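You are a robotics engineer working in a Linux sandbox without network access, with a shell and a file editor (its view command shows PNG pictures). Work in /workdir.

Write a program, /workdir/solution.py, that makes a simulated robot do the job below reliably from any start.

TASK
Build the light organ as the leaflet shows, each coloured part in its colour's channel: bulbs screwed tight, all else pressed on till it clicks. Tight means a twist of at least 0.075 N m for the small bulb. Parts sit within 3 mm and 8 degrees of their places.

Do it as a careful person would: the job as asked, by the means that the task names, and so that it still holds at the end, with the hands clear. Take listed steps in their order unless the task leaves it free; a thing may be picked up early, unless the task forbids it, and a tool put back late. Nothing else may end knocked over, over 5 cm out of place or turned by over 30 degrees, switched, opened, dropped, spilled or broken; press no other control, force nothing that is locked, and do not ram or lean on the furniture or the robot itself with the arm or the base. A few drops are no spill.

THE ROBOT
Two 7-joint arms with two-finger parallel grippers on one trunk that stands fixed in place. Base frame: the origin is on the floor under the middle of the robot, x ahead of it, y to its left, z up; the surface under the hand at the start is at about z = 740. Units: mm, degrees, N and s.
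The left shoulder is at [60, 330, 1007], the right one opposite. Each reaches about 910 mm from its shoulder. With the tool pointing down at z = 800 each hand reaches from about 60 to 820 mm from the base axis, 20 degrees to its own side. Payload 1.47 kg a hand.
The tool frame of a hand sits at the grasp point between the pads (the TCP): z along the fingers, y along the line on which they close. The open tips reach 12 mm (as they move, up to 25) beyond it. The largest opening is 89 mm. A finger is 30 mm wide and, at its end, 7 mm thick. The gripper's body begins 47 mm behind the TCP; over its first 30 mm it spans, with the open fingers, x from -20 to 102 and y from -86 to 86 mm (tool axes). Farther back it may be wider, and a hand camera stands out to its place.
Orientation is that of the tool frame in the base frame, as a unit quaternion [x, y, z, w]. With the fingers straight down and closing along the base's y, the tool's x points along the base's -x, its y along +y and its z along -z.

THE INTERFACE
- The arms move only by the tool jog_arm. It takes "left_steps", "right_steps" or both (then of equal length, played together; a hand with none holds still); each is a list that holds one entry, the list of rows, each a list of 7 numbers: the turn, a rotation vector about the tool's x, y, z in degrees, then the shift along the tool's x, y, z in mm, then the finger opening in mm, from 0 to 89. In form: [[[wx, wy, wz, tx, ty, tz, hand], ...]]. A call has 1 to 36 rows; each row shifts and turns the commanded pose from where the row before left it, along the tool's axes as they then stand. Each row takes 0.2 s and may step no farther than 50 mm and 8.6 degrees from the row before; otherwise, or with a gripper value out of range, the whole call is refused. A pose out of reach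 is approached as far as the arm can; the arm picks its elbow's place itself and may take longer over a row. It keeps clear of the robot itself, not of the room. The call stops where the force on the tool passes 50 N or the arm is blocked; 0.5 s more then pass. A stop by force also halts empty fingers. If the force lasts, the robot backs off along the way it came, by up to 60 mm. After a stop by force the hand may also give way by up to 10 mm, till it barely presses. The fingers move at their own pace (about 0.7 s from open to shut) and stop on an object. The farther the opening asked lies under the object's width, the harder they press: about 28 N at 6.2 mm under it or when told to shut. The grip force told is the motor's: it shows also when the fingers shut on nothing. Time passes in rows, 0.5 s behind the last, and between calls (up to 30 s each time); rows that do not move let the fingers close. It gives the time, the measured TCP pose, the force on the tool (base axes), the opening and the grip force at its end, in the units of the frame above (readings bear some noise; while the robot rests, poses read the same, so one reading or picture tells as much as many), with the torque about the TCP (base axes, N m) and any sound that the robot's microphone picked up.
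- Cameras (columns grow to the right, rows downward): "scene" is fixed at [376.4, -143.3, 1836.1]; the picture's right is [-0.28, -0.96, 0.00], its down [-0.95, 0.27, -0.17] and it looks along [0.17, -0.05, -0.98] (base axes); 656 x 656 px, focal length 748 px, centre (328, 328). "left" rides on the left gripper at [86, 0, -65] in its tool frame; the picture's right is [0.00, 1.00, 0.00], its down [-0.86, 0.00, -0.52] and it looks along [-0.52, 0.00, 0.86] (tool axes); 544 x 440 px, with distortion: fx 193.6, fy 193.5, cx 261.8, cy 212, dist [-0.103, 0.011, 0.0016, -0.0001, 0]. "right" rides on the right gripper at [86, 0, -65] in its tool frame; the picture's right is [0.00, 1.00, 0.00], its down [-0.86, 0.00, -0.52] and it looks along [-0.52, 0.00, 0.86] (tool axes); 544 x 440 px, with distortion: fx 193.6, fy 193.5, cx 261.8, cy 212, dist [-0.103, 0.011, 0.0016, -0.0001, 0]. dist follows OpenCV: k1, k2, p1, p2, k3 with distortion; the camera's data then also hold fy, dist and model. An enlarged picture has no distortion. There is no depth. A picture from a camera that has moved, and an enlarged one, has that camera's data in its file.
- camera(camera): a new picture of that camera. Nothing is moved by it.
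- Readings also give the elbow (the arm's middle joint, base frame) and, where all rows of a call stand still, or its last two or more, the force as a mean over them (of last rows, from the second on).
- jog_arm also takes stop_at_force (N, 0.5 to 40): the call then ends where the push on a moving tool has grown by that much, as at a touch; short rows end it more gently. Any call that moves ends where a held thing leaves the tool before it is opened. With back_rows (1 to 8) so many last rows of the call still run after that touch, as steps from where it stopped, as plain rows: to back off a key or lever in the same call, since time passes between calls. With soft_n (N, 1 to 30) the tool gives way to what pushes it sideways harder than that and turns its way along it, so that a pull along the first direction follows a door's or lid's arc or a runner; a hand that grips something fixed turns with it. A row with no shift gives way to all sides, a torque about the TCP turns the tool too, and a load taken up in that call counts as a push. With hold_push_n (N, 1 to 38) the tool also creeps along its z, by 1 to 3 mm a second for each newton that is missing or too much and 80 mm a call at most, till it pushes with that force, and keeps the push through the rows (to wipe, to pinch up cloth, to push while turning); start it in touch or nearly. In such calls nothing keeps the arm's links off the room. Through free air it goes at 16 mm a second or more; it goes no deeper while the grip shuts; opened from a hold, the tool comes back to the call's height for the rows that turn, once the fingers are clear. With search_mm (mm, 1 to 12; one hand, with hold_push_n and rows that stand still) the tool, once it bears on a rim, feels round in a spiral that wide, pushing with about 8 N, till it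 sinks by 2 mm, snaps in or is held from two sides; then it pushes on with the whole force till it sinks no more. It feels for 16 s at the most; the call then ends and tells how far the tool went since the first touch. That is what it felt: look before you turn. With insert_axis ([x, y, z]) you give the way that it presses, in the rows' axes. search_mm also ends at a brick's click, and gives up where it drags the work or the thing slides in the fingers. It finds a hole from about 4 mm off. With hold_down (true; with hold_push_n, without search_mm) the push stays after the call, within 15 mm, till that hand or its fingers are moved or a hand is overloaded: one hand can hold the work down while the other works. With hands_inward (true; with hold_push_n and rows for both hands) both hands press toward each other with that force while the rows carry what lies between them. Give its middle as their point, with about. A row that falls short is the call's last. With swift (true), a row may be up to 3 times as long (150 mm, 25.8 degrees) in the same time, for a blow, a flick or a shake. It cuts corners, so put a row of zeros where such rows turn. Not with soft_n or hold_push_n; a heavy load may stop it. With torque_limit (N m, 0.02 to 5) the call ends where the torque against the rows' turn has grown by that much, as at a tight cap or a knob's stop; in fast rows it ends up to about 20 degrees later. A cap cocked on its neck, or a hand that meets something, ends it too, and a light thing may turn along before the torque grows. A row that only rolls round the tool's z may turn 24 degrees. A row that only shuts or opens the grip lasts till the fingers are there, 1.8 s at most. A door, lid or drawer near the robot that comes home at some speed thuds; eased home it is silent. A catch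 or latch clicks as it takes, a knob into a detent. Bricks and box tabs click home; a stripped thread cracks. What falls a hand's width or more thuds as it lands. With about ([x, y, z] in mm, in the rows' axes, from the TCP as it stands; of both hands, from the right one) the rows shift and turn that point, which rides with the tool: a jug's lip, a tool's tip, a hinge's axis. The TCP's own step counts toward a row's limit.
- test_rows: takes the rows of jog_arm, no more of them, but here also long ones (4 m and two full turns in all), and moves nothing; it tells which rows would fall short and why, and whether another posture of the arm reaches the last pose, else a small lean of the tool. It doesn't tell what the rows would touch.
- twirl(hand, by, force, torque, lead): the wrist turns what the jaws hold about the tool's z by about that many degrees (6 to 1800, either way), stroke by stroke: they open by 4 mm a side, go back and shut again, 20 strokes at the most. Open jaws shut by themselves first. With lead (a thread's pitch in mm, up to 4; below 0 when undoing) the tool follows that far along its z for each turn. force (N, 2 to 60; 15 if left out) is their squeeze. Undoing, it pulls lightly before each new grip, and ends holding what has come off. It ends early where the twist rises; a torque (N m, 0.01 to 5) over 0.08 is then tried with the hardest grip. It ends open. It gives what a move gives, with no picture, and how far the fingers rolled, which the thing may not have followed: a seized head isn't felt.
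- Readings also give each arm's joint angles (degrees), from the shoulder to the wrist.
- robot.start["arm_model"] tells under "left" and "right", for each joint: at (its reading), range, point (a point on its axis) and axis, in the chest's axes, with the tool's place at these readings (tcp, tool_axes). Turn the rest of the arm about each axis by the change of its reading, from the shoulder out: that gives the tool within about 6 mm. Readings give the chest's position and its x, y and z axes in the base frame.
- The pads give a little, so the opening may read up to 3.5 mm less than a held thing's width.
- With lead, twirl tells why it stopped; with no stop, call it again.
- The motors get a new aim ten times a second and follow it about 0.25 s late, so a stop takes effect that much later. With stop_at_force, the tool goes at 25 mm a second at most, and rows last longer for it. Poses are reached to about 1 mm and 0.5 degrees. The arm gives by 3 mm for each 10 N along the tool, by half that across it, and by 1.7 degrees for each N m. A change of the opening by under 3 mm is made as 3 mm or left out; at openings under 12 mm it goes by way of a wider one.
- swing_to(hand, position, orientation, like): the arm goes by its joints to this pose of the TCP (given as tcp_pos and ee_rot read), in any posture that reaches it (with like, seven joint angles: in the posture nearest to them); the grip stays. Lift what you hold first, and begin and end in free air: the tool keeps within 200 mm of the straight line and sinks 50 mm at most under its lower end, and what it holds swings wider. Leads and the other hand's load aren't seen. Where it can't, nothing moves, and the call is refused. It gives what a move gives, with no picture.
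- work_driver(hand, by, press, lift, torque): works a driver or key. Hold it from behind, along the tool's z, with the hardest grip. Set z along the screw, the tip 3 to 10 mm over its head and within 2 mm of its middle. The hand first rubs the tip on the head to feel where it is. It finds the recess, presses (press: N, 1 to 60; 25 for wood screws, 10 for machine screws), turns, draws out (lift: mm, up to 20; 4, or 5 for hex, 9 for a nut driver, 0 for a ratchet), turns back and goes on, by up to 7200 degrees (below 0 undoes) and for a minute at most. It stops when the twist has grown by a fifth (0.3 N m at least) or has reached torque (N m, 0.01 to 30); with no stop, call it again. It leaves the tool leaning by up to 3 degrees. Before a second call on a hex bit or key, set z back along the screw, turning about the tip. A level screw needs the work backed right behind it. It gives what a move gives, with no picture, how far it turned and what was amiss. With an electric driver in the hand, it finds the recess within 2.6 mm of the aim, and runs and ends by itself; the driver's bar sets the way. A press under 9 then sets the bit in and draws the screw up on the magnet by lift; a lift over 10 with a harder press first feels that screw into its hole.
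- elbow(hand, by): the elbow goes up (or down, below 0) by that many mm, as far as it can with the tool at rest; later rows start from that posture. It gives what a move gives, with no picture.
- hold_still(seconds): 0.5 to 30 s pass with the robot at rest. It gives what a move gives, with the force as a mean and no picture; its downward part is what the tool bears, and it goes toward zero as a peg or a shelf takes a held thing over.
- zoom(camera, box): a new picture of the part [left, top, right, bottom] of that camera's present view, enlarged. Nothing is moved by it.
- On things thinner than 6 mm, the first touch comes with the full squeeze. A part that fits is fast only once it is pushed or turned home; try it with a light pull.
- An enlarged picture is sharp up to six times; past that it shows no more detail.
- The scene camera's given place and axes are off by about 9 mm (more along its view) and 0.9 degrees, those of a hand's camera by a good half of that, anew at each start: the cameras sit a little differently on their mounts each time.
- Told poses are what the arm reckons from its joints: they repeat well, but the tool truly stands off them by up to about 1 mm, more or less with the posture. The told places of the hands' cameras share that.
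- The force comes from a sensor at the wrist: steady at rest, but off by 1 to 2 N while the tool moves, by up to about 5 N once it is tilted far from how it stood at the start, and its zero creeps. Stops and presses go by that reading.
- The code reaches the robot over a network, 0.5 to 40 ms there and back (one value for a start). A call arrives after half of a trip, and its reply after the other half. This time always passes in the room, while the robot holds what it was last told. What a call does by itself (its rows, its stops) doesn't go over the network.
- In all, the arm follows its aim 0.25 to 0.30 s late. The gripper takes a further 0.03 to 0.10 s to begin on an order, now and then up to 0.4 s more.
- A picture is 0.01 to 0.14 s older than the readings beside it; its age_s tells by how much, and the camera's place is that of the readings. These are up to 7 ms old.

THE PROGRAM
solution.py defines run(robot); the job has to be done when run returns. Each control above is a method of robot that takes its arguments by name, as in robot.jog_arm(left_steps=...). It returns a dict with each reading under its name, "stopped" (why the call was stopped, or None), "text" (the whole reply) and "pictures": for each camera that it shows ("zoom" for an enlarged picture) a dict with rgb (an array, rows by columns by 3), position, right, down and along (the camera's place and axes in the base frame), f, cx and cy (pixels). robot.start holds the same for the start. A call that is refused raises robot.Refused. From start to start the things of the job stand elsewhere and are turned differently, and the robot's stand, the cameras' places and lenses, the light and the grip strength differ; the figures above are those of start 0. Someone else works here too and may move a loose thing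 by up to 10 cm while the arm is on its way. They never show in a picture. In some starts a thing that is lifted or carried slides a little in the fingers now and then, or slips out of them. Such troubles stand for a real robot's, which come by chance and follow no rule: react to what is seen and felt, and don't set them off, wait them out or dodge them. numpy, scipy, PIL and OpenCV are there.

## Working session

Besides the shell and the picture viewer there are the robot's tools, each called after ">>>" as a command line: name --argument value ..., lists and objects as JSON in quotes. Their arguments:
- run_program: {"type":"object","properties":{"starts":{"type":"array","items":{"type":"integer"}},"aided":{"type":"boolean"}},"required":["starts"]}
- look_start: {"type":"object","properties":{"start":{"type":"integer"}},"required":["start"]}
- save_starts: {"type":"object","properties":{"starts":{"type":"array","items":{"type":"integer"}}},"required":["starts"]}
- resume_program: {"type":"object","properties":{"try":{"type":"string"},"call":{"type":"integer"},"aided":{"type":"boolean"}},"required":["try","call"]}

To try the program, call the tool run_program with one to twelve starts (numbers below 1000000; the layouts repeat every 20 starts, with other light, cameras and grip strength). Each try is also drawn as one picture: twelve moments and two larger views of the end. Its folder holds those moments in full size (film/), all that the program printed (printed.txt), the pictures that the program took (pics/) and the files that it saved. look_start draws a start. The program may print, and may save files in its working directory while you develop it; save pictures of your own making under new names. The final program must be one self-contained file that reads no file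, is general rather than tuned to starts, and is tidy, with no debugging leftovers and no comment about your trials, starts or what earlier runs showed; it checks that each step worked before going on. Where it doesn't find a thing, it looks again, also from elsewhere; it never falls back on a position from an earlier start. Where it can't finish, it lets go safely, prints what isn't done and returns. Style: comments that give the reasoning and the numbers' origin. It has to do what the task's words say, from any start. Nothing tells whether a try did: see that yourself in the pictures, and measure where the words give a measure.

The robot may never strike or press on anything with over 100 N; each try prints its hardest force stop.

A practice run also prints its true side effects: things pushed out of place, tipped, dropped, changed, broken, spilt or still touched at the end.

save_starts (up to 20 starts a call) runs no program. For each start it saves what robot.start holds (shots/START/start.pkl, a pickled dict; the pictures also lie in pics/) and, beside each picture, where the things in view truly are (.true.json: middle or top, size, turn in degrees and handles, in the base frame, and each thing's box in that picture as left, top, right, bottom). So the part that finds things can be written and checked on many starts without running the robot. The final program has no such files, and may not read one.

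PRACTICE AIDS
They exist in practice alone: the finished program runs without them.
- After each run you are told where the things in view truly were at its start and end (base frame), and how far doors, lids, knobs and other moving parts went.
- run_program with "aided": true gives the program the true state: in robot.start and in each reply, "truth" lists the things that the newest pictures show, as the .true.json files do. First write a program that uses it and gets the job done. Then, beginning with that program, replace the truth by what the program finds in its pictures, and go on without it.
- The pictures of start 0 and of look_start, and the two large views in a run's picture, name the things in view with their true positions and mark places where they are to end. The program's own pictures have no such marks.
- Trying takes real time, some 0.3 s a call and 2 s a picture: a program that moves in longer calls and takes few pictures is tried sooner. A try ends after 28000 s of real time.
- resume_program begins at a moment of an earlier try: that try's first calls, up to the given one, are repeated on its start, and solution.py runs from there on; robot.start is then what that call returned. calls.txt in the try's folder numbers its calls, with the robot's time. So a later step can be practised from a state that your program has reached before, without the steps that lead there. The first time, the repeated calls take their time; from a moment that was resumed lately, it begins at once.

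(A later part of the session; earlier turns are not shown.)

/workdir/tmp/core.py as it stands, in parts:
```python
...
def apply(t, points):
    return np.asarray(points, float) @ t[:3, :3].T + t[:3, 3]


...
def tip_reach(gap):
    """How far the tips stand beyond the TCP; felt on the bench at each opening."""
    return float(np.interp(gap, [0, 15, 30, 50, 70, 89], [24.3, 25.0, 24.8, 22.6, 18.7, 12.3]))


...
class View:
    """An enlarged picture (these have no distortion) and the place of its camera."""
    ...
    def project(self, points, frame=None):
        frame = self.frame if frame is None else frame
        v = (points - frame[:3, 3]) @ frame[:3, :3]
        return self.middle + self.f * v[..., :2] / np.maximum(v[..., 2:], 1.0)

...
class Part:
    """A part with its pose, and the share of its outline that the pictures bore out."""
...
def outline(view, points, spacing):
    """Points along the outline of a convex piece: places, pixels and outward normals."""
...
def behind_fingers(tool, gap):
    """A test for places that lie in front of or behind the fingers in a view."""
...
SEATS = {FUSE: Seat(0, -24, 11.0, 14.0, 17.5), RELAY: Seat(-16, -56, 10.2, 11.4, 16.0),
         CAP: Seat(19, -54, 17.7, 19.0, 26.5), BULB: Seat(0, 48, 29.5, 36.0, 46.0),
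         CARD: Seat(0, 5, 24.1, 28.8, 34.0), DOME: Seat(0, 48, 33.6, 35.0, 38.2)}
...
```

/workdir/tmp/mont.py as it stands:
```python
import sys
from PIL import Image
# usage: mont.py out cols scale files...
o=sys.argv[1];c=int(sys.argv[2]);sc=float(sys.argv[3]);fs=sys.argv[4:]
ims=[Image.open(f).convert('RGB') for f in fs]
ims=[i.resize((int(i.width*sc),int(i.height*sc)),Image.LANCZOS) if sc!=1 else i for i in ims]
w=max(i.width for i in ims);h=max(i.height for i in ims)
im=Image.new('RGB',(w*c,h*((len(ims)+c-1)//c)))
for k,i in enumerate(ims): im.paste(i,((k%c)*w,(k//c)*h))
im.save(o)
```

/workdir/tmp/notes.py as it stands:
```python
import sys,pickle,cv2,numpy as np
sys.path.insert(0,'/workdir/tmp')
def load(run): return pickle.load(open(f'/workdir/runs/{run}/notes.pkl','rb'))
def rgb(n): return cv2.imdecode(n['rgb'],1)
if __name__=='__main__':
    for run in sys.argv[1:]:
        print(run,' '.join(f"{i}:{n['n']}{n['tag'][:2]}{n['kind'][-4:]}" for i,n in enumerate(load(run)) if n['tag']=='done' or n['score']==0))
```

>>> run_program --starts '[2,3,4]'

```text
start 2: the program ran to its end; ended at 2164 s after 1272 calls; force stops 0; side effects: none; picture: runs/014_start2/film.png
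truly, at the start (base frame, mm): light organ base middle [578.0, -240.0, 761.0], turned -90.0 degrees; red filter card middle [759.0, -412.0, 745.0], turned 55.0 degrees; cartridge fuse middle [432.0, -156.0, 745.0], turned 101.0 degrees; lamp relay middle [773.0, 77.0, 748.0], turned 90.0 degrees; red fader cap middle [700.0, -251.0, 747.0], turned 149.0 degrees; small bulb middle [354.0, 95.0, 753.0], turned -96.0 degrees; red lamp dome middle [492.0, -540.0, 765.0], turned -72.0 degrees; yellow filter card middle [721.0, -515.0, 745.0], turned -155.0 degrees; cartridge fuse middle [725.0, -323.0, 745.0], turned -107.0 degrees; lamp relay middle [769.0, -205.0, 748.0], turned -141.0 degrees; yellow fader cap middle [770.0, -323.0, 747.0], turned -40.0 degrees; small bulb middle [696.0, -201.0, 753.0], turned -158.0 degrees; yellow lamp dome middle [621.0, -544.0, 765.0], turned -70.0 degrees; blue filter card middle [352.0, -353.0, 745.0], turned 179.0 degrees; cartridge fuse middle [603.0, -107.0, 745.0], turned 8.0 degrees; lamp relay middle [387.0, -117.0, 748.0], turned 24.0 degrees
truly, at the end (base frame, mm): light organ base middle [576.0, -243.0, 761.0], turned -90.0 degrees; red filter card middle [581.0, -171.0, 786.0], turned 90.0 degrees; cartridge fuse middle [552.0, -242.0, 773.0], turned 90.0 degrees; lamp relay middle [520.0, -298.0, 772.0], turned 89.0 degrees; red fader cap middle [523.0, -189.0, 780.0], turned -91.0 degrees; small bulb middle [625.0, -171.0, 791.0], turned -90.0 degrees; red lamp dome middle [625.0, -171.0, 796.0], turned 94.0 degrees; yellow filter card middle [581.0, -243.0, 786.0], turned 89.0 degrees; cartridge fuse middle [553.0, -171.0, 773.0], turned -90.0 degrees; lamp relay middle [520.0, -226.0, 772.0], turned 89.0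 degrees; yellow fader cap middle [522.0, -261.0, 780.0], turned -90.0 degrees; small bulb middle [624.0, -243.0, 791.0], turned -99.0 degrees; yellow lamp dome middle [624.0, -243.0, 796.0], turned 100.0 degrees; blue filter card middle [580.0, -315.0, 787.0], turned 89.0 degrees; cartridge fuse middle [552.0, -315.0, 773.0], turned -90.0 degrees; lamp relay middle [521.0, -154.0, 772.0], turned 89.0 degrees

start 3: the program ran to its end; ended at 2139 s after 1302 calls; force stops 0; side effects: none; picture: runs/014_start3/film.png
truly, at the start (base frame, mm): light organ base middle [578.0, -240.0, 761.0], turned -90.0 degrees; red filter card middle [740.0, -299.0, 745.0], turned -118.0 degrees; cartridge fuse middle [709.0, -229.0, 745.0], turned 139.0 degrees; lamp relay middle [487.0, 91.0, 748.0], turned -28.0 degrees; red fader cap middle [870.0, -506.0, 747.0], turned 43.0 degrees; small bulb middle [392.0, -190.0, 753.0], turned -114.0 degrees; red lamp dome middle [703.0, -423.0, 765.0], turned -101.0 degrees; yellow filter card middle [682.0, -510.0, 745.0], turned 109.0 degrees; cartridge fuse middle [567.0, 57.0, 745.0], turned 10.0 degrees; lamp relay middle [341.0, -143.0, 748.0], turned 67.0 degrees; yellow fader cap middle [774.0, -484.0, 747.0], turned -34.0 degrees; small bulb middle [424.0, -104.0, 753.0], turned 33.0 degrees; yellow lamp dome middle [582.0, -588.0, 765.0], turned 67.0 degrees; blue filter card middle [453.0, -440.0, 745.0], turned 124.0 degrees; cartridge fuse middle [453.0, -303.0, 745.0], turned -89.0 degrees; lamp relay middle [519.0, 2.0, 748.0], turned 90.0 degrees
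truly, at the end (base frame, mm): light organ base middle [574.0, -244.0, 761.0], turned -91.0 degrees; red filter card middle [580.0, -172.0, 787.0], turned 89.0 degrees; cartridge fuse middle [550.0, -244.0, 773.0], turned 89.0 degrees; lamp relay middle [520.0, -155.0, 772.0], turned 89.0 degrees; red fader cap middle [870.0, -506.0, 747.0], turned 43.0 degrees; small bulb middle [623.0, -173.0, 791.0], turned -87.0 degrees; red lamp dome middle [623.0, -173.0, 796.0], turned 94.0 degrees; yellow filter card middle [579.0, -244.0, 786.0], turned 89.0 degrees; cartridge fuse middle [551.0, -172.0, 773.0], turned -91.0 degrees; lamp relay middle [518.0, -299.0, 772.0], turned 89.0 degrees; yellow fader cap middle [520.0, -262.0, 780.0], turned 89.0 degrees; small bulb middle [621.0, -317.0, 792.0], turned -80.0 degrees; yellow lamp dome middle [622.0, -245.0, 796.0], turned 80.0 degrees; blue filter card middle [578.0, -316.0, 786.0], turned 90.0 degrees; cartridge fuse middle [549.0, -316.0, 773.0], turned -91.0 degrees; lamp relay middle [519.0, -227.0, 772.0], turned 89.0 degrees

start 4: the program ran to its end; ended at 2202 s after 1326 calls; force stops 0; side effects: none; picture: runs/014_start4/film.png
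truly, at the start (base frame, mm): light organ base middle [470.0, -212.0, 761.0], turned 179.0 degrees; red filter card middle [758.0, -184.0, 745.0], turned -114.0 degrees; cartridge fuse middle [470.0, -376.0, 745.0], turned 162.0 degrees; lamp relay middle [835.0, 39.0, 748.0], turned 144.0 degrees; red fader cap middle [423.0, -338.0, 747.0], turned -99.0 degrees; small bulb middle [778.0, -253.0, 753.0], turned -39.0 degrees; red lamp dome middle [727.0, -388.0, 765.0], turned 170.0 degrees; yellow filter card middle [564.0, -398.0, 748.0], turned -118.0 degrees; cartridge fuse middle [719.0, -99.0, 745.0], turned 162.0 degrees; lamp relay middle [500.0, 65.0, 748.0], turned -94.0 degrees; yellow fader cap middle [474.0, -575.0, 747.0], turned -21.0 degrees; small bulb middle [646.0, -126.0, 753.0], turned -135.0 degrees; yellow lamp dome middle [718.0, -613.0, 765.0], turned -172.0 degrees; blue filter card middle [366.0, -471.0, 745.0], turned -152.0 degrees; cartridge fuse middle [632.0, -349.0, 745.0], turned -123.0 degrees; lamp relay middle [631.0, -298.0, 748.0], turned -3.0 degrees
truly, at the end (base frame, mm): light organ base middle [463.0, -215.0, 761.0], turned 178.0 degrees; red filter card middle [534.0, -222.0, 786.0], turned -1.0 degrees; cartridge fuse middle [463.0, -191.0, 773.0], turned 178.0 degrees; lamp relay middle [480.0, -160.0, 772.0], turned -2.0 degrees; red fader cap middle [517.0, -163.0, 780.0], turned -2.0 degrees; red lamp dome middle [533.0, -265.0, 796.0], turned -175.0 degrees; yellow filter card middle [564.0, -398.0, 748.0], turned -118.0 degrees; cartridge fuse middle [392.0, -189.0, 773.0], turned 178.0 degrees; lamp relay middle [408.0, -157.0, 772.0], turned -2.0 degrees; yellow fader cap middle [445.0, -161.0, 780.0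], turned -1.0 degrees; small bulb middle [389.0, -261.0, 792.0], turned 20.0 degrees; yellow lamp dome middle [461.0, -263.0, 796.0], turned 172.0 degrees; blue filter card middle [390.0, -218.0, 786.0], turned -1.0 degrees; cartridge fuse middle [535.0, -193.0, 773.0], turned -2.0 degrees; lamp relay middle [552.0, -162.0, 772.0], turned -2.0 degrees; blue fader cap middle [373.0, -158.0, 780.0], turned -2.0 degrees
```

```bash
cd /workdir; for s in 2 3 4; do echo "== $s"; grep -E "SETBACK|AGAIN|NO SNAP|HIGH|Trace|Error|\[[0-9]+ |END|survey|touched|fetch.*clash [1-9]" runs/014_start$s/log.txt | cut -c1-190; done; grep -E "   press|held" runs/014_start2/log.txt
```

```text
== 2
  fetch right 50 clash 10.42 @36
  touched 3.93 @39
  SETBACK the fingers met something on their way down @39
  survey 1 [-0.1 -1.3 -0.0] @57
  fetch right 50 clash 7.87 @59
  touched 3.43 @61
  SETBACK the fingers met something on their way down @61
  survey 1 [-0.0 -0.2 -0.0] @79
  fetch right 50 clash 7.87 @81
  AGAIN @173
  SETBACK it does not go into its seat @173
  survey 1 [-0.2 1.1 -0.0] @195
END t=2163.3 @1272
== 3
  SETBACK it is out of reach @411
  survey 0.99 [0.6 0.9 -0.0] @429
  SETBACK it is out of reach @429
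  survey 1 [-0.0 0.0 -0.0] @447
  SETBACK it is out of reach @447
  survey 1 [0.0 -0.0 0.0] @466
  SETBACK it is out of reach @466
  survey 1 [-0.0 0.0 -0.0] @484
  SETBACK it is out of reach @484
  survey 1 [0.0 -0.0 -0.0] @502
  SETBACK the base is not where it was @532
  survey 0.99 [1.1 1.0 0.0] @555
  SETBACK the fingers closed to 0.0 mm instead of 14 @567
  survey 1 [-0.0 0.0 -0.0] @586
  SETBACK the base is not where it was @652
  survey 0.99 [1.1 0.9 -0.0] @675
END t=2138.5 @1302
== 4
  SETBACK the fingers closed to 24.5 mm instead of 42 @725
  survey 1 [-0.2 1.4 0.0] @743
  fetch right 0 clash 25.06 @823
  touched 14.64 @825
  SETBACK the fingers met something on their way down @825
  survey 1 [0.9 0.7 -0.0] @843
  fetch right 0 clash 25.06 @845
  touched 14.44 @849
  SETBACK the fingers met something on their way down @849
  survey 1 [-0.0 -0.0 -0.0] @867
  fetch right 0 clash 25.06 @869
  touched 14.64 @871
  SETBACK the fingers met something on their way down @871
  survey 1 [0.0 -0.0 -0.0] @889
  fetch right 0 clash 25.06 @891
  touched 14.34 @895
  SETBACK the fingers met something on their way down @895
  survey 1 [-0.0 0.0 0.0] @913
  fetch right 0 clash 25.06 @915
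  touched 14.44 @918
  SETBACK the fingers met something on their way down @918
  survey 1 [-0.0 0.0 -0.0] @936
  SETBACK the base is not where it was @1181
  survey 1 [0.6 0.8 0.0] @1202
  SETBACK the base is not where it was @1215
  survey 1 [-0.0 0.0 0.0] @1236
  SETBACK the base is not where it was @1249
  survey 1 [-0.0 0.0 0.0] @1270
END t=2201.3 @1326
   press 4.51 -> 0.01 at 10.9 True [2.5 1.2 10.9] @230
   press 4.81 -> -0.19 at 9.3 True [2.0 -0.2 9.3] @267
   press 4.61 -> -0.09 at 15 True [1.5 0.2 15.0] @304
   held 18 True [-0.7 0.8] 8.81 [-0.2 0.0 2.7] @366
   press 0.11 -> 0.11 at 0.5 True [-0.1 0.2 0.5] @372
   held 19 False [-0.3 1.1] 9.68 [0.0 0.4 2.7] @432
   press 1.21 -> -0.09 at 32.6 True [-0.1 -1.0 32.6] @446
   held 17 True [-0.8 1.3] 8.82 [2.0 -1.2 2.3] @506
   press 0.01 -> 0.01 at 0.7 True [0.2 0.4 0.7] @514
   held 19 False [-0.8 1.7] 17.42 [-0.1 0.1 3.2] @553
   press 1.41 -> -0.09 at 22.7 True [1.2 0.8 22.7] @566
   held 19 False [-1.4 1.3] 17.68 [-0.5 -1.0 0.9] @611
   press 1.11 -> -0.39 at 23.8 True [0.7 0.4 23.8] @622
   held 16 True [-0.1 1.7] 16.17 [-0.2 0.3 2.7] @659
   press 0.21 -> 0.21 at 0.1 True [0.0 0.4 0.1] @667
   press 0.61 -> 0.61 at 0 False [0.3 -0.5 0.7] @720
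   press 0.41 -> 0.41 at 0 False [-0.4 0.1 0.9] @785
   press 0.51 -> 0.51 at 0 False [0.2 0.0 0.4] @846
   held 20 False [-0.7 1.1] 26.46 [1.7 -0.5 2.5] @904
   press 4.31 -> 0.11 at 19.5 True [2.0 0.7 19.5] @918
   held 11 True [-0.9 1.2] 22.71 [-0.1 -0.1 0.6] @978
   press 0.61 -> 0.61 at 0.6 True [0.2 0.4 0.6] @983
   held 19 False [-0.7 1.7] 26.26 [-2.0 0.9 2.7] @1039
   press 4.11 -> 0.61 at 16.5 True [1.1 0.2 16.5] @1052
   held 17 True [-0.9 1.4] 31.75 [-0.4 0.4 2.9] @1111
   press -0.09 -> -0.09 at 0.6 True [0.1 -0.1 0.6] @1119
   held 20 False [-0.1 1.3] 32.48 [-0.6 -0.1 3.7] @1177
   press 1.41 -> -0.19 at 23.4 True [4.2 0.0 23.4] @1191
   held 14 True [-0.6 1.3] 31.47 [1.5 1.6 0.2] @1253
   press 0.01 -> 0.01 at 0.8 True [-0.1 -0.2 0.8] @1259
```

```bash
cd /workdir; ls -la --time-style=full-iso runs/014_start2/{log.txt,state34.z} | cut -c30-; sed -n '/^fuse 0/,/^relay 0/p' runs/014_start2/log.txt | cut -c1-100; for s in 2 3 4; do grep "  board" runs/014_start$s/log.txt | awk '{printf "%s ", $2}'; echo; done
```

```text
11 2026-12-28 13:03:34.271496794 +0000 runs/014_start2/log.txt
91 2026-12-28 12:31:58.307581940 +0000 runs/014_start2/state34.z
fuse 0 t=44.5 @34
  fetch right 50 clash 10.42 @36
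  touched 3.93 @39
  SETBACK the fingers met something on their way down @39
  survey 1 [-0.1 -1.3 -0.0] @57
fuse 0 t=80.7 @57
  fetch right 50 clash 7.87 @59
  touched 3.43 @61
  SETBACK the fingers met something on their way down @61
  survey 1 [-0.0 -0.2 -0.0] @79
fuse 0 t=114.1 @79
  fetch right 50 clash 7.87 @81
  board 0.99 [0.3 0.2 0.1] -0.33 @99
  board 0.96 [-0.0 -0.1 0.3] 0 @102
  load r by r 0.4 [0.9 0.0 1.1] [0.1 -0.0 -0.1] @103
   over [0.5 -0.2] 20.86 [0.0 0.0 0.0] @104
   touch [0.6 -0.4] 18.86 [0.0 0.2 0.3] @105
   light [0.6 -0.5] 18.77 [1.0 0.2 5.9] @108
   end 28.17 @108
   over [-1.2 0.3] 20.66 [0.0 0.0 0.0] @114
   touch [-1.4 1.3] 16.46 [0.8 0.6 0.0] @115
   light [-1.3 1.4] 16.17 [-0.2 0.4 6.3] @118
   end 11.55 @118
   over [-0.8 0.2] 21.06 [0.0 0.0 0.0] @124
   touch [-0.8 1.2] 16.26 [0.6 0.5 0.2] @125
   light [-0.8 1.2] 16.27 [-0.2 0.0 6.5] @128
   end 8 @128
   over [-2.4 0.1] 21.06 [0.0 0.0 0.0] @134
   touch [-2.5 0.2] 18.36 [0.0 -0.3 0.6] @135
   light [-2.4 0.1] 18.27 [0.4 0.6 6.5] @138
   end -29.1 @138
   over [-1.2 -0.3] 21.26 [0.0 0.0 0.0] @144
   touch [-1.4 1.0] 16.36 [0.3 0.5 0.0] @145
   light [-1.4 1.0] 16.37 [0.9 -0.3 5.9] @148
   end 7.13 @148
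   over [-2.1 -0.4] 20.86 [0.0 0.0 0.0] @156
   touch [-2.8 0.1] 18.36 [0.1 0.0 0.2] @157
   light [-2.8 0.2] 18.27 [-0.4 -0.2 6.5] @159
   end -14.38 @159
   over [-1.1 0.3] 21.26 [0.0 0.0 0.0] @164
   touch [-1.5 0.0] 16.56 [-0.1 0.4 0.1] @165
   light [-1.1 0.1] 16.17 [-0.5 -0.5 5.9] @169
  AGAIN @173
  SETBACK it does not go into its seat @173
  survey 1 [-0.2 1.1 -0.0] @195
fuse 0 t=271.1 @195
  board 0.99 [0.9 -0.9 0.2] 0.03 @205
  board 0.94 [0.1 0.0 0.2] 0.01 @208
  load r by r 0.28 [2.0 -0.0 2.0] [-0.2 -0.0 0.3] @209
   over [-0.7 -0.0] 21.21 [0.0 0.0 0.0] @213
   touch [-0.9 -0.0] 15.91 [0.1 0.6 0.1] @214
   light [-0.9 -0.0] 15.41 [1.3 0.1 6.0] @217
   press 4.51 -> 0.01 at 10.9 True [2.5 1.2 10.9] @230
fuse 1 t=328.0 @235
  board 0.98 [-0.1 0.3 0.1] -0.04 @243
  board 0.94 [-0.1 0.1 0.1] -0 @246
  load r by r 0.45 [1.6 -0.0 1.8] [-0.2 -0.0 0.1] @247
   over [-0.5 0.6] 21.21 [0.0 0.0 0.0] @251
   touch [-0.1 0.3] 17.01 [-0.3 0.6 -0.5] @252
   light [-0.2 -0.2] 15.51 [1.1 0.0 5.9] @256
   press 4.81 -> -0.19 at 9.3 True [2.0 -0.2 9.3] @267
fuse 2 t=374.3 @272
  board 0.97 [0.2 0.6 0.1] -0.04 @281
  board 0.95 [-0.3 -0.1 0.1] 0 @284
  load r by r 0.54 [0.7 0.0 0.8] [-0.1 -0.0 0.1] @285
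   over [0.0 -0.1] 21.11 [0.0 0.0 0.0] @287
   touch [-0.7 0.9] 15.81 [0.6 -0.3 0.2] @288
   light [-0.7 0.9] 15.71 [0.9 0.0 6.6] @291
   press 4.61 -> -0.09 at 15 True [1.5 0.2 15.0] @304
relay 0 t=424.9 @309
[576.7 0.99 0.96 0.99 0.94 0.98 0.94 0.97 0.95 0.93 0.73 0.99 0.86 0.99 0.91 0.93 0.68 1 0.78 0.97 0.77 1 0.86 1 0.82 0.96 0.88 0.98 0.92 0.99 0.86 0.99 0.93 0.97 0.72 0.92 0.68 0.93 0.78 
[577.3 0.99 0.91 0.98 0.95 0.98 0.94 0.9 0.75 0.95 0.84 1 0.91 0.47 0.27 0.98 0.83 0.6 0.27 0.96 0.53 0.98 0.83 0.99 0.74 1 0.82 0.97 0.9 0.99 0.87 0.97 0.93 1 0.41 0.96 0.59 0.88 0.62 
[468.9 0.99 0.72 0.98 0.81 0.95 0.83 0.93 0.76 0.91 0.76 0.97 0.84 0.95 0.79 0.97 0.75 1 0.87 1 1 1 1 0.94 0.86 1 0.9 0.97 1 0.99 0.83 0.67 0.75 0.27 0.27 0.27 0.33 0.79 
```

```bash
cd /workdir; for s in 2 3 4; do echo == $s; grep -E "^(fuse|relay|fader|bulb|filter|dome)|   light|   search" runs/014_start$s/log.txt | awk '/^[a-z]/{k=$1; next} {printf "%s %s %s %s %s; ", substr(k,1,3),substr($1,1,1),$2,$3,$4} END{print ""}'; done; grep -E "load r by" runs/014_start3/log.txt | cut -c1-70 | sed -n '1,24p'
```

```text
== 2
fus l [0.6 -0.5] 18.77; fus l [-1.3 1.4] 16.17; fus l [-0.8 1.2] 16.27; fus l [-2.4 0.1] 18.27; fus l [-1.4 1.0] 16.37; fus l [-2.8 0.2] 18.27; fus l [-1.1 0.1] 16.17; fus l [-0.9 -0.0] 15.41; fus l [-0.2 -0.2] 15.51; fus l [-0.7 0.9] 15.71; rel l [-0.6 0.4] 10.1; rel l [-0.3 0.9] 9.68; rel l [-0.6 1.4] 10.12; fad l [-0.8 0.8] 17.42; fad l [-0.7 0.9] 17.68; fad l [0.2 1.5] 17.26; bul l [-1.2 1.3] 35.76; bul l [-0.9 1.1] 35.59; bul l [-0.7 1.3] 35.56; fil l [-0.9 0.9] 29.66; fil l [-1.0 1.2] 28.61; fil l [-0.6 1.1] 29.26; dom l [-0.4 0.3] 33.36; dom l [0.7 0.9] 33.58; dom l [0.5 -0.7] 38.17; dom s [-0.3 0.6] 33.08; 
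== 3
fus l [-0.3 0.9] 15.52; fus l [-0.1 0.4] 15.82; fus l [0.5 0.0] 15.82; fus l [0.1 0.1] 15.82; fus l [-1.4 -0.3] 18.12; fus l [0.2 0.0] 15.82; fus l [0.0 0.1] 15.72; fus l [0.2 0.3] 15.52; rel l [-0.3 -0.3] 17.3; rel s [-1.6 -1.1] 12.3; rel l [-2.5 0.7] 12.12; rel l [-2.0 0.7] 11.53; fad l [0.5 -0.2] 26.89; fad s [-2.6 1.1] 19.6; fad l [1.7 1.0] 19.18; bul l [-0.5 3.1] 37.26; bul l [-0.5 2.6] 36.88; bul l [0.1 -0.6] 47.1; bul s [4.5 -1.3] 36.39; fil l [-2.0 0.8] 29.91; fil l [-2.1 0.7] 29.38; fil l [-1.7 0.9] 29.53; dom l [-0.4 0.1] 33.93; dom l [-0.3 0.4] 33.56; dom l [-0.4 1.4] 33.22; 
== 4
fus l [-0.7 0.1] 15.79; fus l [-0.4 0.2] 16.09; fus l [-0.8 0.3] 15.79; fus l [-1.3 0.5] 15.89; fus l [-0.8 -0.2] 15.49; fus l [-0.7 0.5] 15.39; fus l [-0.6 -0.4] 16.39; fus l [0.0 0.3] 16.09; fus l [-0.1 0.5] 15.29; rel l [-2.5 -1.0] 11.01; rel l [-1.7 -0.9] 10.99; rel l [-1.7 -1.1] 11.28; fad l [-0.4 -1.2] 19.29; fad l [-1.9 -0.5] 18.86; fad l [-0.9 -0.6] 17.75; bul l [0.0 0.3] 36.94; bul l [0.5 -0.0] 36.35; bul l [-0.4 -1.3] 36.68; fil l [-0.4 1.0] 34.03; fil s [-1.5 -1.1] 28.25; fil l [-0.6 -0.3] 32.88; fil s [0.9 0.5] 27.81; dom l [-0.6 -1.0] 33.83; dom l [-1.2 -0.8] 34.2; dom l [-0.1 -0.7] 34.67; 
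  load r by r 0.54 [0.6 -0.0 0.7] [-0.1 -0.0 0.2] @48
  load r by r 0.5 [1.2 -0.0 1.2] [-0.0 -0.0 0.0] @88
  load r by r 0.53 [1.5 0.0 1.5] [-0.1 -0.0 0.1] @180
  load r by l 1 [-0.1 -0.0 -0.0] [0.0 0.3 0.0] @242
  load r by r 0.95 [1.1 -0.0 1.4] [-0.0 -0.0 0.0] @243
  load r by r 0.95 [0.0 0.0 0.3] [-0.1 -0.1 0.1] @250
  load r by l 1 [0.6 -0.0 0.4] [0.0 0.7 -0.0] @301
  load r by r 0.9 [0.5 0.0 0.9] [-0.0 -0.1 0.0] @302
  load r by r 0.91 [0.1 0.0 0.4] [-0.1 -0.1 0.1] @309
  load r by l 1 [0.6 -0.0 1.8] [0.0 -0.1 0.0] @367
  load r by r 0.92 [0.2 0.0 0.6] [-0.0 -0.1 0.0] @368
  load r by r 0.94 [0.1 0.0 0.4] [-0.0 -0.1 0.0] @376
  load r by l 0.97 [1.9 0.0 -2.2] [0.0 -0.1 0.0] @525
  load r by r 0.67 [1.1 -0.0 2.0] [0.0 0.1 -0.0] @526
  load r by l 0.98 [1.6 0.0 -1.7] [0.0 0.1 -0.0] @599
  load r by r 0.82 [0.9 -0.0 1.4] [0.0 -0.2 -0.0] @600
  load r by r 0.65 [-0.3 0.0 0.2] [0.0 -0.2 -0.0] @607
  load r by l 0.97 [1.5 0.0 -1.4] [0.0 0.2 0.0] @645
  load r by r 0.88 [0.7 0.0 1.2] [0.0 0.3 -0.0] @646
  load r by l 0.95 [1.6 0.0 -1.8] [0.0 -0.1 0.0] @686
  load r by r 0.9 [1.1 0.0 1.5] [-0.0 -0.1 0.0] @687
  load r by r 0.92 [-0.2 0.0 0.3] [0.1 -0.2 -0.0] @694
  load r by l 0.73 [0.7 0.0 2.6] [-0.0 0.5 0.0] @742
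  load r by r 0.49 [0.1 -0.2 0.2] [0.3 1.0 -0.0] @743
```

```bash
cd /workdir; cat > tmp/nv.py <<'E'
from notes import *
from core import *
np.set_printoptions(suppress=True,precision=2,linewidth=200)
KINDS={k.name:k for k in SEATS}
class Cam:
    error=np.eye(4)
def view(n):
    v=View.__new__(View); v.camera=Cam(); v.camera.name=n['cam']; v.tool=n['tool']; v.told=n['frame']; v.f=n['f']; v.middle=n['middle']
    v.rgb=rgb(n).astype(np.float32); v.size=np.array(v.rgb.shape[1::-1]); v.smooth=cv2.GaussianBlur(v.rgb,(0,0),0.8); return v
def part(n): return Part(KINDS[n['kind']],n['colour'],n['pose'],n['score'])
def at(run,k): return [n for n in load(run) if n['n']==k][0]
def mont(run,ks,cols=6,sc=0.8):
    import os; os.system(f'python3 /workdir/tmp/mont.py /workdir/tmp/a.png {cols} {sc} '+' '.join(f'/workdir/runs/{run}/n{k:04d}.jpg' for k in ks))
E
cd tmp; python3 - <<'E'
from nv import *
ims=[]
for k in (599,600,607,242,243,250,88,742):
    n=at('014_start3',k); v=view(n); p=part(n); im=v.rgb*1.3
    T=n['tools']['right']
    for pts,_ in p.kind.pieces:
        pl,px,nn=outline(v,apply(p.pose,pts),1.5)
        h=behind_fingers(*T)(v,pl)
        for q,hh in zip(px,h): cv2.circle(im,tuple(np.round(q).astype(int)),1,(0,255,255) if hh else (255,0,255),-1)
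    tip=tip_reach(T[1])
    for x in (-15,15):
        for y in (-1,1):
            for t in (0,7):
                q=v.project(apply(T[0],[x,y*(T[1]/2+t),tip])); cv2.circle(im,tuple(np.round(q).astype(int)),2,(255,0,0),-1)
    ims.append(cv2.resize(im,(400,325),interpolation=cv2.INTER_AREA))
cv2.imwrite('a.png',np.clip(np.vstack([np.hstack(ims[:4]),np.hstack(ims[4:])])[...,::-1],0,255).astype(np.uint8))
E
```

```text
(no output)
```

View /workdir/tmp/a.png

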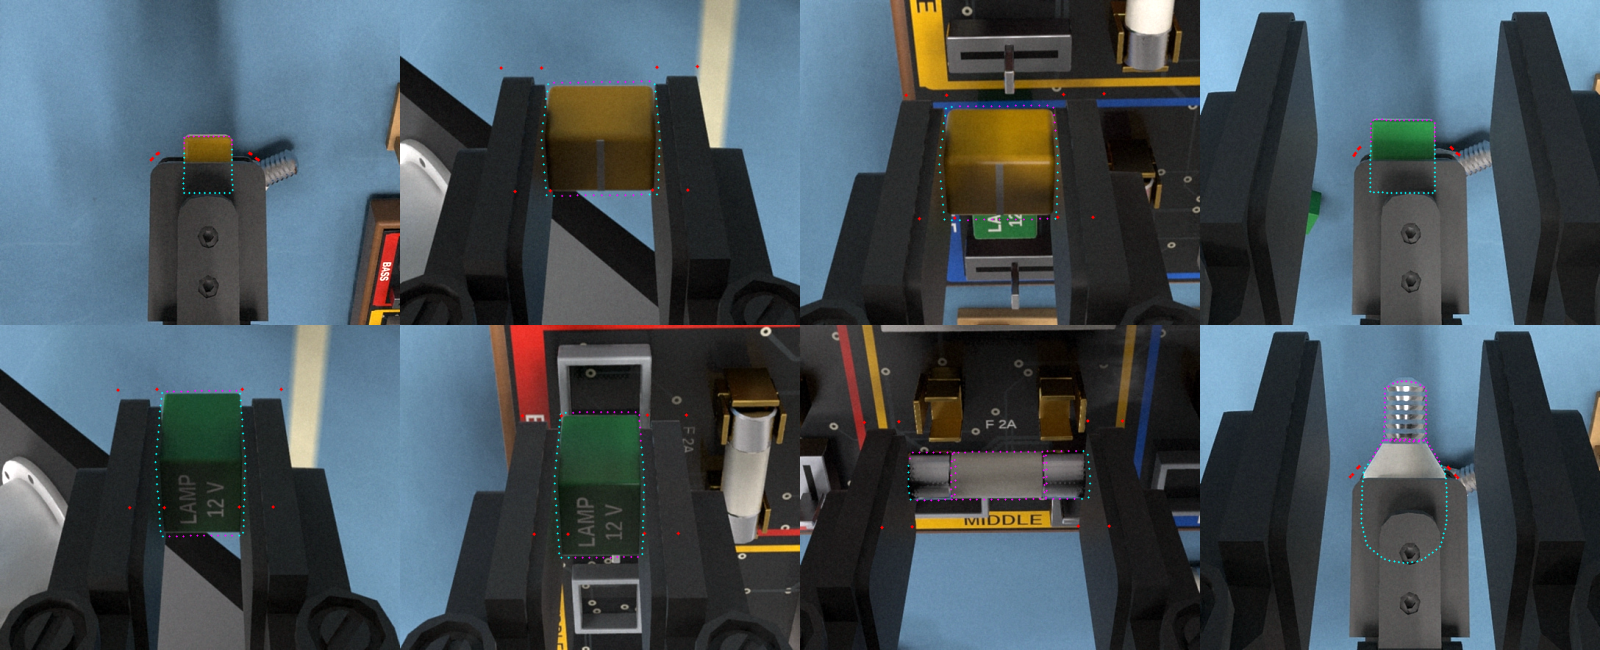

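```bash
cd /workdir && wc -l src/*.py && cat build.py && cat exp/h.py exp/full.py
```

```text
  109 src/10_geometry.py
  230 src/20_arms.py
  155 src/30_views.py
  175 src/40_board.py
  191 src/50_parts.py
  108 src/60_bench.py
  109 src/70_grips.py
  168 src/80_workplace.py
  220 src/85_hands.py
  210 src/90_job.py
 1675 total
import sys,glob
src=''.join(open(f).read() for f in sorted(glob.glob('/workdir/src/*.py')))
open('/workdir/tmp/core.py','w').write(src)
for x in sys.argv[1:]: src+='\n\n'+open(x).read()
open('/workdir/solution.py','w').write(src.rstrip()+'\n')
compile(src,'solution.py','exec')
import pickle,time,sys,traceback,re,zlib,io,os
class Rec:
    def __init__(s,robot): s.r=robot; s.start=robot.start; s.Refused=robot.Refused; s.n=0; s.truth=None; s.t=0
    def __getattr__(s,n):
        def f(**k):
            r=getattr(s.r,n)(**k); s.n+=1; s.t=r.get('time',s.t)
            if 'truth' in r: s.truth=r['truth']
            st=r.get('stopped')
            if st and not any(x in st for x in ('as much as was asked','it sank and','twist at the wrist')): print(f"  [{s.n} {n} t={s.t}]",st[:200])
            if r.get('heard') and 'snap' not in str(r['heard']): print(f"  [{s.n} heard]",r['heard'])
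            return r
        return f
NOTES=[]; REC=[None]
def fmt(x):
    if isinstance(x,(float,np.floating)): return f'{x:.2f}'.rstrip('0').rstrip('.')
    if isinstance(x,np.ndarray): return '['+' '.join(f'{v:.1f}' for v in x.ravel())+']'
    return str(x)
def log(*a): print(*map(fmt,a),f'@{REC[0].n}')
def dev_draw(v,part,n=300,r=None):
    p=v.project(part.centre); k=(r or part.kind.radius*1.2+12)/v.mm_per_pixel(part.centre)
    u=np.linspace(-k,k,n); P=np.stack(np.meshgrid(u,u),-1)+p
    im=cv2.remap(v.rgb,P[...,0].astype(np.float32),P[...,1].astype(np.float32),cv2.INTER_CUBIC)*1.2
    for pts,_ in part.kind.pieces:
        pl,px,nn=outline(v,apply(part.pose,pts),part.kind.radius/8)
        for q in (px-p+k)/(2*k)*(n-1): cv2.circle(im,(int(round(q[0])),int(round(q[1]))),1,(255,0,255),-1)
    return im
def note(self,tag,views,part,r=None):
    for v in views:
        im=dev_draw(v,part,r=r); cv2.putText(im,f"{REC[0].n} {tag} {v.camera.name[0]} {part.score:.2f}",(2,14),0,0.5,(255,255,255))
        cv2.imwrite(f'n{REC[0].n:04d}.jpg',np.clip(im,0,255).astype(np.uint8)[...,::-1])
        NOTES.append(dict(tag=tag,n=REC[0].n,score=part.score,cam=v.camera.name,rgb=cv2.imencode('.jpg',np.clip(v.rgb,0,255).astype(np.uint8),[cv2.IMWRITE_JPEG_QUALITY,97,cv2.IMWRITE_JPEG_SAMPLING_FACTOR,0x111111])[1],frame=v.frame,f=v.f,middle=v.middle,tool=v.tool,kind=part.kind.name,colour=part.colour,pose=part.pose,
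            tools={a.name:(a.pose,a.gap) for a in self.arms},board=self.board,truth=REC[0].truth))
def where(self,tag,ch):
    R=self.right; p=inv(self.seat(R.load.kind,ch))@R.pose@R.load.pose
    log('  ',tag,p[:2,3],self.load_height(),R.force-R.free_force)
class Pk(pickle.Pickler):
    def persistent_id(s,o):
        if isinstance(o,Kind): return ('K',o.name)
        if isinstance(o,Rec): return ('R',)
        if isinstance(o,type) and globals().get(o.__name__) is o and o.__name__!='Rotation': return ('C',o.__name__)
class Up(pickle.Unpickler):
    def persistent_load(s,p):
        return {k.name:k for k in SEATS}[p[1]] if p[0]=='K' else REC[0] if p[0]=='R' else globals()[p[1]]
def checkpoint(self,tag):
    log(tag,f't={REC[0].t}'); b=io.BytesIO(); Pk(b).dump(self); open(f'state{REC[0].n}.z','wb').write(zlib.compress(b.getvalue(),1))
def harness(robot,body,state=None):
    out=sys.stdout; sys.stdout=open('log.txt','w',1); np.set_printoptions(suppress=True,precision=2,linewidth=200)
    REC[0]=Rec(robot)
    try:
        if state:
            job=Up(io.BytesIO(zlib.decompress(open(state,'rb').read()))).load(); REC[0].n=int(re.findall(r'state(\d+)',state)[0])
        else: job=Job(REC[0])
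        body(job)
    except Exception: traceback.print_exc(file=sys.stdout)
    log('END',f't={REC[0].t}')
    pickle.dump(NOTES,open('notes.pkl','wb')); sys.stdout=out
def run(robot): harness(robot,lambda job:job.build())
```

```bash
cd /workdir && cat src/90_job.py
```

```text
# --------------------------------------------------------------------------
# Fitting the parts
# --------------------------------------------------------------------------

class Seat:
    """Where a kind of part goes, in the frame of the middle channel. The heights
    are those of the part's middle, felt with the arm: at home, in the seat's
    mouth before the click, and on the rim when it has missed by a little."""

    def __init__(self, x, y, home, mouth, rim):
        self.x, self.y, self.home, self.mouth, self.rim = x, y, home, mouth, rim


# In the order of the leaflet's steps.
SEATS = {FUSE: Seat(0, -24, 11.0, 14.0, 17.5), RELAY: Seat(-16, -56, 10.2, 11.4, 16.0),
         CAP: Seat(19, -54, 17.7, 19.0, 26.5), BULB: Seat(0, 48, 29.5, 36.0, 46.0),
         CARD: Seat(0, 5, 24.1, 28.8, 34.0), DOME: Seat(0, 48, 33.6, 35.0, 38.2)}

HELD_PUSH = 20.0  # parts begin to slide in the fingers at 25 N
FULL_PUSH = 48.0  # push fits take up to 45 N, and a move stops at 50 N
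TIGHT = 0.1  # N m; a third more than the task asks, for what the wrist feels besides
THREAD = 2.7  # a bulb sinks by this much in a turn


class Job(Hands):
    def seat(self, kind, channel):
        seat = SEATS[kind]
        return self.board @ pose([seat.x + (channel - 1) * PITCH, seat.y, seat.home])

    def tool_at(self, channel, height):
        """The right hand's pose with its load's middle at that height over the seat."""
        right, load = self.right, self.right.load
        place = at_height(self.seat(load.kind, channel), self.board[2, 3] + height)
        turns = np.array([0.0, 180.0])
        if load.kind in (BULB, DOME):  # round; the fingers go between the neighbours
            turns += heading(self.board[:3, 0]) - heading((place @ inv(load.pose))[:3, 1])
        return min((place @ pose(turn=rot(turn * EZ)) @ inv(load.pose) for turn in turns),
                   key=lambda tool: abs(right.roll(tool)))

    def load_height(self):
        return apply(self.right.pose, self.right.load.centre)[2] - self.board[2, 3]

    def approach(self, channel):
        """Brings the load to just over its seat. Tells whether it is held as it was."""
        right, kind = self.right, self.right.load.kind
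        self.make_way(right)
        self.travel(right, self.tool_at(channel, SEATS[kind].rim + 60))
        if self.look_at_board(self.seat(kind, channel)[:3, 3]) > 3:
            self.travel(right, self.tool_at(channel, SEATS[kind].rim + 60))
        if right.feel(self.tool_at(channel, SEATS[kind].rim + 15), 5):
            raise Setback("it met something over its seat")
        right.move(right.told)
        self.look_at_board(self.seat(kind, channel)[:3, 3])
        fit = self.look_at_load(right, right)
        return fit.score < 0.3 or np.linalg.norm(fit.centre - right.load.centre) < (4 if kind is FUSE else 1.5)

    def touch_down(self, channel, aside=0.0):
        """Lowers the load onto its seat and presses lightly. Tells whether it is in the mouth."""
        right, seat = self.right, SEATS[self.right.load.kind]
        right.move(shifted(self.tool_at(channel, seat.rim + 3.5), aside), within=0.7)
        right.tare()
        where(self, 'over', channel)  #D
        right.feel(shifted(right.told, (seat.mouth - seat.rim - 6) * EZ), 3, 2)
        where(self, 'touch', channel)  #D
        right.push(7, self.tool_at(channel, seat.home)[2, 3])
        where(self, 'light', channel)  #D
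        return self.in_mouth()

    def in_mouth(self):
        seat = SEATS[self.right.load.kind]
        return self.right.clicked or self.load_height() < min((seat.mouth + seat.rim) / 2, seat.mouth + 3)

    def enter(self, channel):
        """Sets the load into the mouth of its seat; tells whether it went in."""
        right = self.right
        right.clicked = False
        if self.touch_down(channel):
            return True
        if right.load.kind is not FUSE:
            right.ease()
            right.jog([right.told] * 3, hold_push_n=10, search_mm=3)
            where(self, 'search', channel)  #D
            right.jog([right.told] * 3)
            return self.in_mouth()
        # The clips lead a fuse in sideways, but it can land on an end plate. The
        # push then acts at that end, and it is set down again towards the other.
        along, aside = self.board[:3, 0], 0.0
        for _ in range(6):
            end = (right.pressure_point(self.board[2, 3] + 12) - apply(right.pose, right.load.centre)) @ along
            log('   end', end)  #D
            aside -= 0.7 * np.sign(end)
            right.ease()
            right.retreat(4 * EZ)
            if self.touch_down(channel, aside * along):
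                return True
        return False

    def insert(self, channel):
        """Gets the load into its seat's mouth, measuring it anew before each try."""
        right = self.right
        for _ in range(3):
            if right.load.kind is not FUSE:
                self.gauge()
            if self.approach(channel):
                if self.enter(channel):
                    return
                right.ease()
                right.retreat(40 * EZ)
            log('  AGAIN')  #D
            if right.load.kind is FUSE:
                break
        raise Setback("it does not go into its seat")

    def let_go(self):
        right = self.right
        right.ease()
        right.load = None
        right.fingers(right.gap + 8)

    def press(self, part, force):
        """Presses on the part's top with the shut fingertips. Tells how far it then is from home."""
        right = self.right
        yaw = yaw_and_lean(right.told[:3, :3])[0]
        top = pose(np.r_[part.centre[:2], part.points[:, 2].max() + tip_reach(0)], tool_turn(yaw))
        right.fingers(0)
        right.move(shifted(top, 14 * EZ))
        right.tare()
        right.feel(shifted(top, -2 * EZ), 2, 2)
        before = right.pose[2, 3] - top[2, 3]  #D
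        got = right.push(force, top[2, 3] - 2) if force else 0
        if force and not right.clicked:
            right.bear(force + 8)
        height = right.pose[2, 3] - top[2, 3]
        log('   press', before, '->', height, 'at', got, right.clicked, right.force - right.free_force)  #D
        right.ease()
        right.retreat(40 * EZ)
        return height

    def screw_in(self, channel):
        right = self.right
        part = right.load.at(self.seat(BULB, channel))
        where(self, 'mouth', channel)  #D
        self.let_go()
        for _ in range(4):
            reply = right.twirl(by=1800, force=20, torque=TIGHT, lead=THREAD)
            log('   twirl', reply.get("fingers rolled"), reply["stopped"], reply.get("heard"))  #D
            if "twist" in str(reply["stopped"]):
                break
        right.retreat(45 * EZ)
        if abs(self.press(part, 0)) > 2:
            log('  BULB HIGH')  #D

    def press_on(self, channel):
        right = self.right
        part = right.load.at(self.seat(right.load.kind, channel))
        if part.kind is not FUSE:
            got = right.push(HELD_PUSH, self.tool_at(channel, SEATS[part.kind].home - 2)[2, 3])
            right.ease()
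            where(self, f'held {got:.0f} {right.clicked}', channel)  #D
        self.let_go()
        right.retreat(45 * EZ)
        self.press(part, FULL_PUSH)
        if not right.clicked:
            log('  NO SNAP')  #D

    def fit(self, kind, channel):
        colour = None if (kind, None) in KIT else COLOURS[channel]
        self.take(self.candidate(kind, colour))
        part = self.right.load
        self.insert(channel)
        if kind is BULB:
            self.screw_in(channel)
        else:
            self.press_on(channel)
        note(self, "done", [self.cameras[self.right].look(self.seat(kind, channel)[:3, 3], kind.radius + 15)], part.at(self.seat(kind, channel)))  #D
        self.fitted.append(part.at(inv(self.board) @ self.seat(kind, channel)))

    def recover(self):
        """After a setback: hands clear and empty, and a fresh look at the bench."""
        for arm in self.arms:
            arm.told = arm.pose
            if arm.gap < 3:
                arm.load = None
        for arm in self.arms[::-1]:
            if arm.load is None:
                arm.fingers(arm.gap + 12)
            arm.retreat(-50 * arm.told[:3, 2])
        for arm in self.arms:
            if arm.load is not None:
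                self.lay_down(arm)
            self.travel(arm, WAITING[arm.name])
        self.survey()

    def build(self):
        if self.board is None:
            self.calibrate()
        for kind, channel in [(kind, channel) for kind in SEATS for channel in range(3)][len(self.fitted):]:
            for _ in range(5):
                checkpoint(self, f'{kind.name} {channel}')  #D
                try:
                    self.fit(kind, channel)
                    break
                except Setback as why:
                    log('  SETBACK', why)  #D
                    self.recover()
        self.tiles()


def run(robot):
    Job(robot).build()
```

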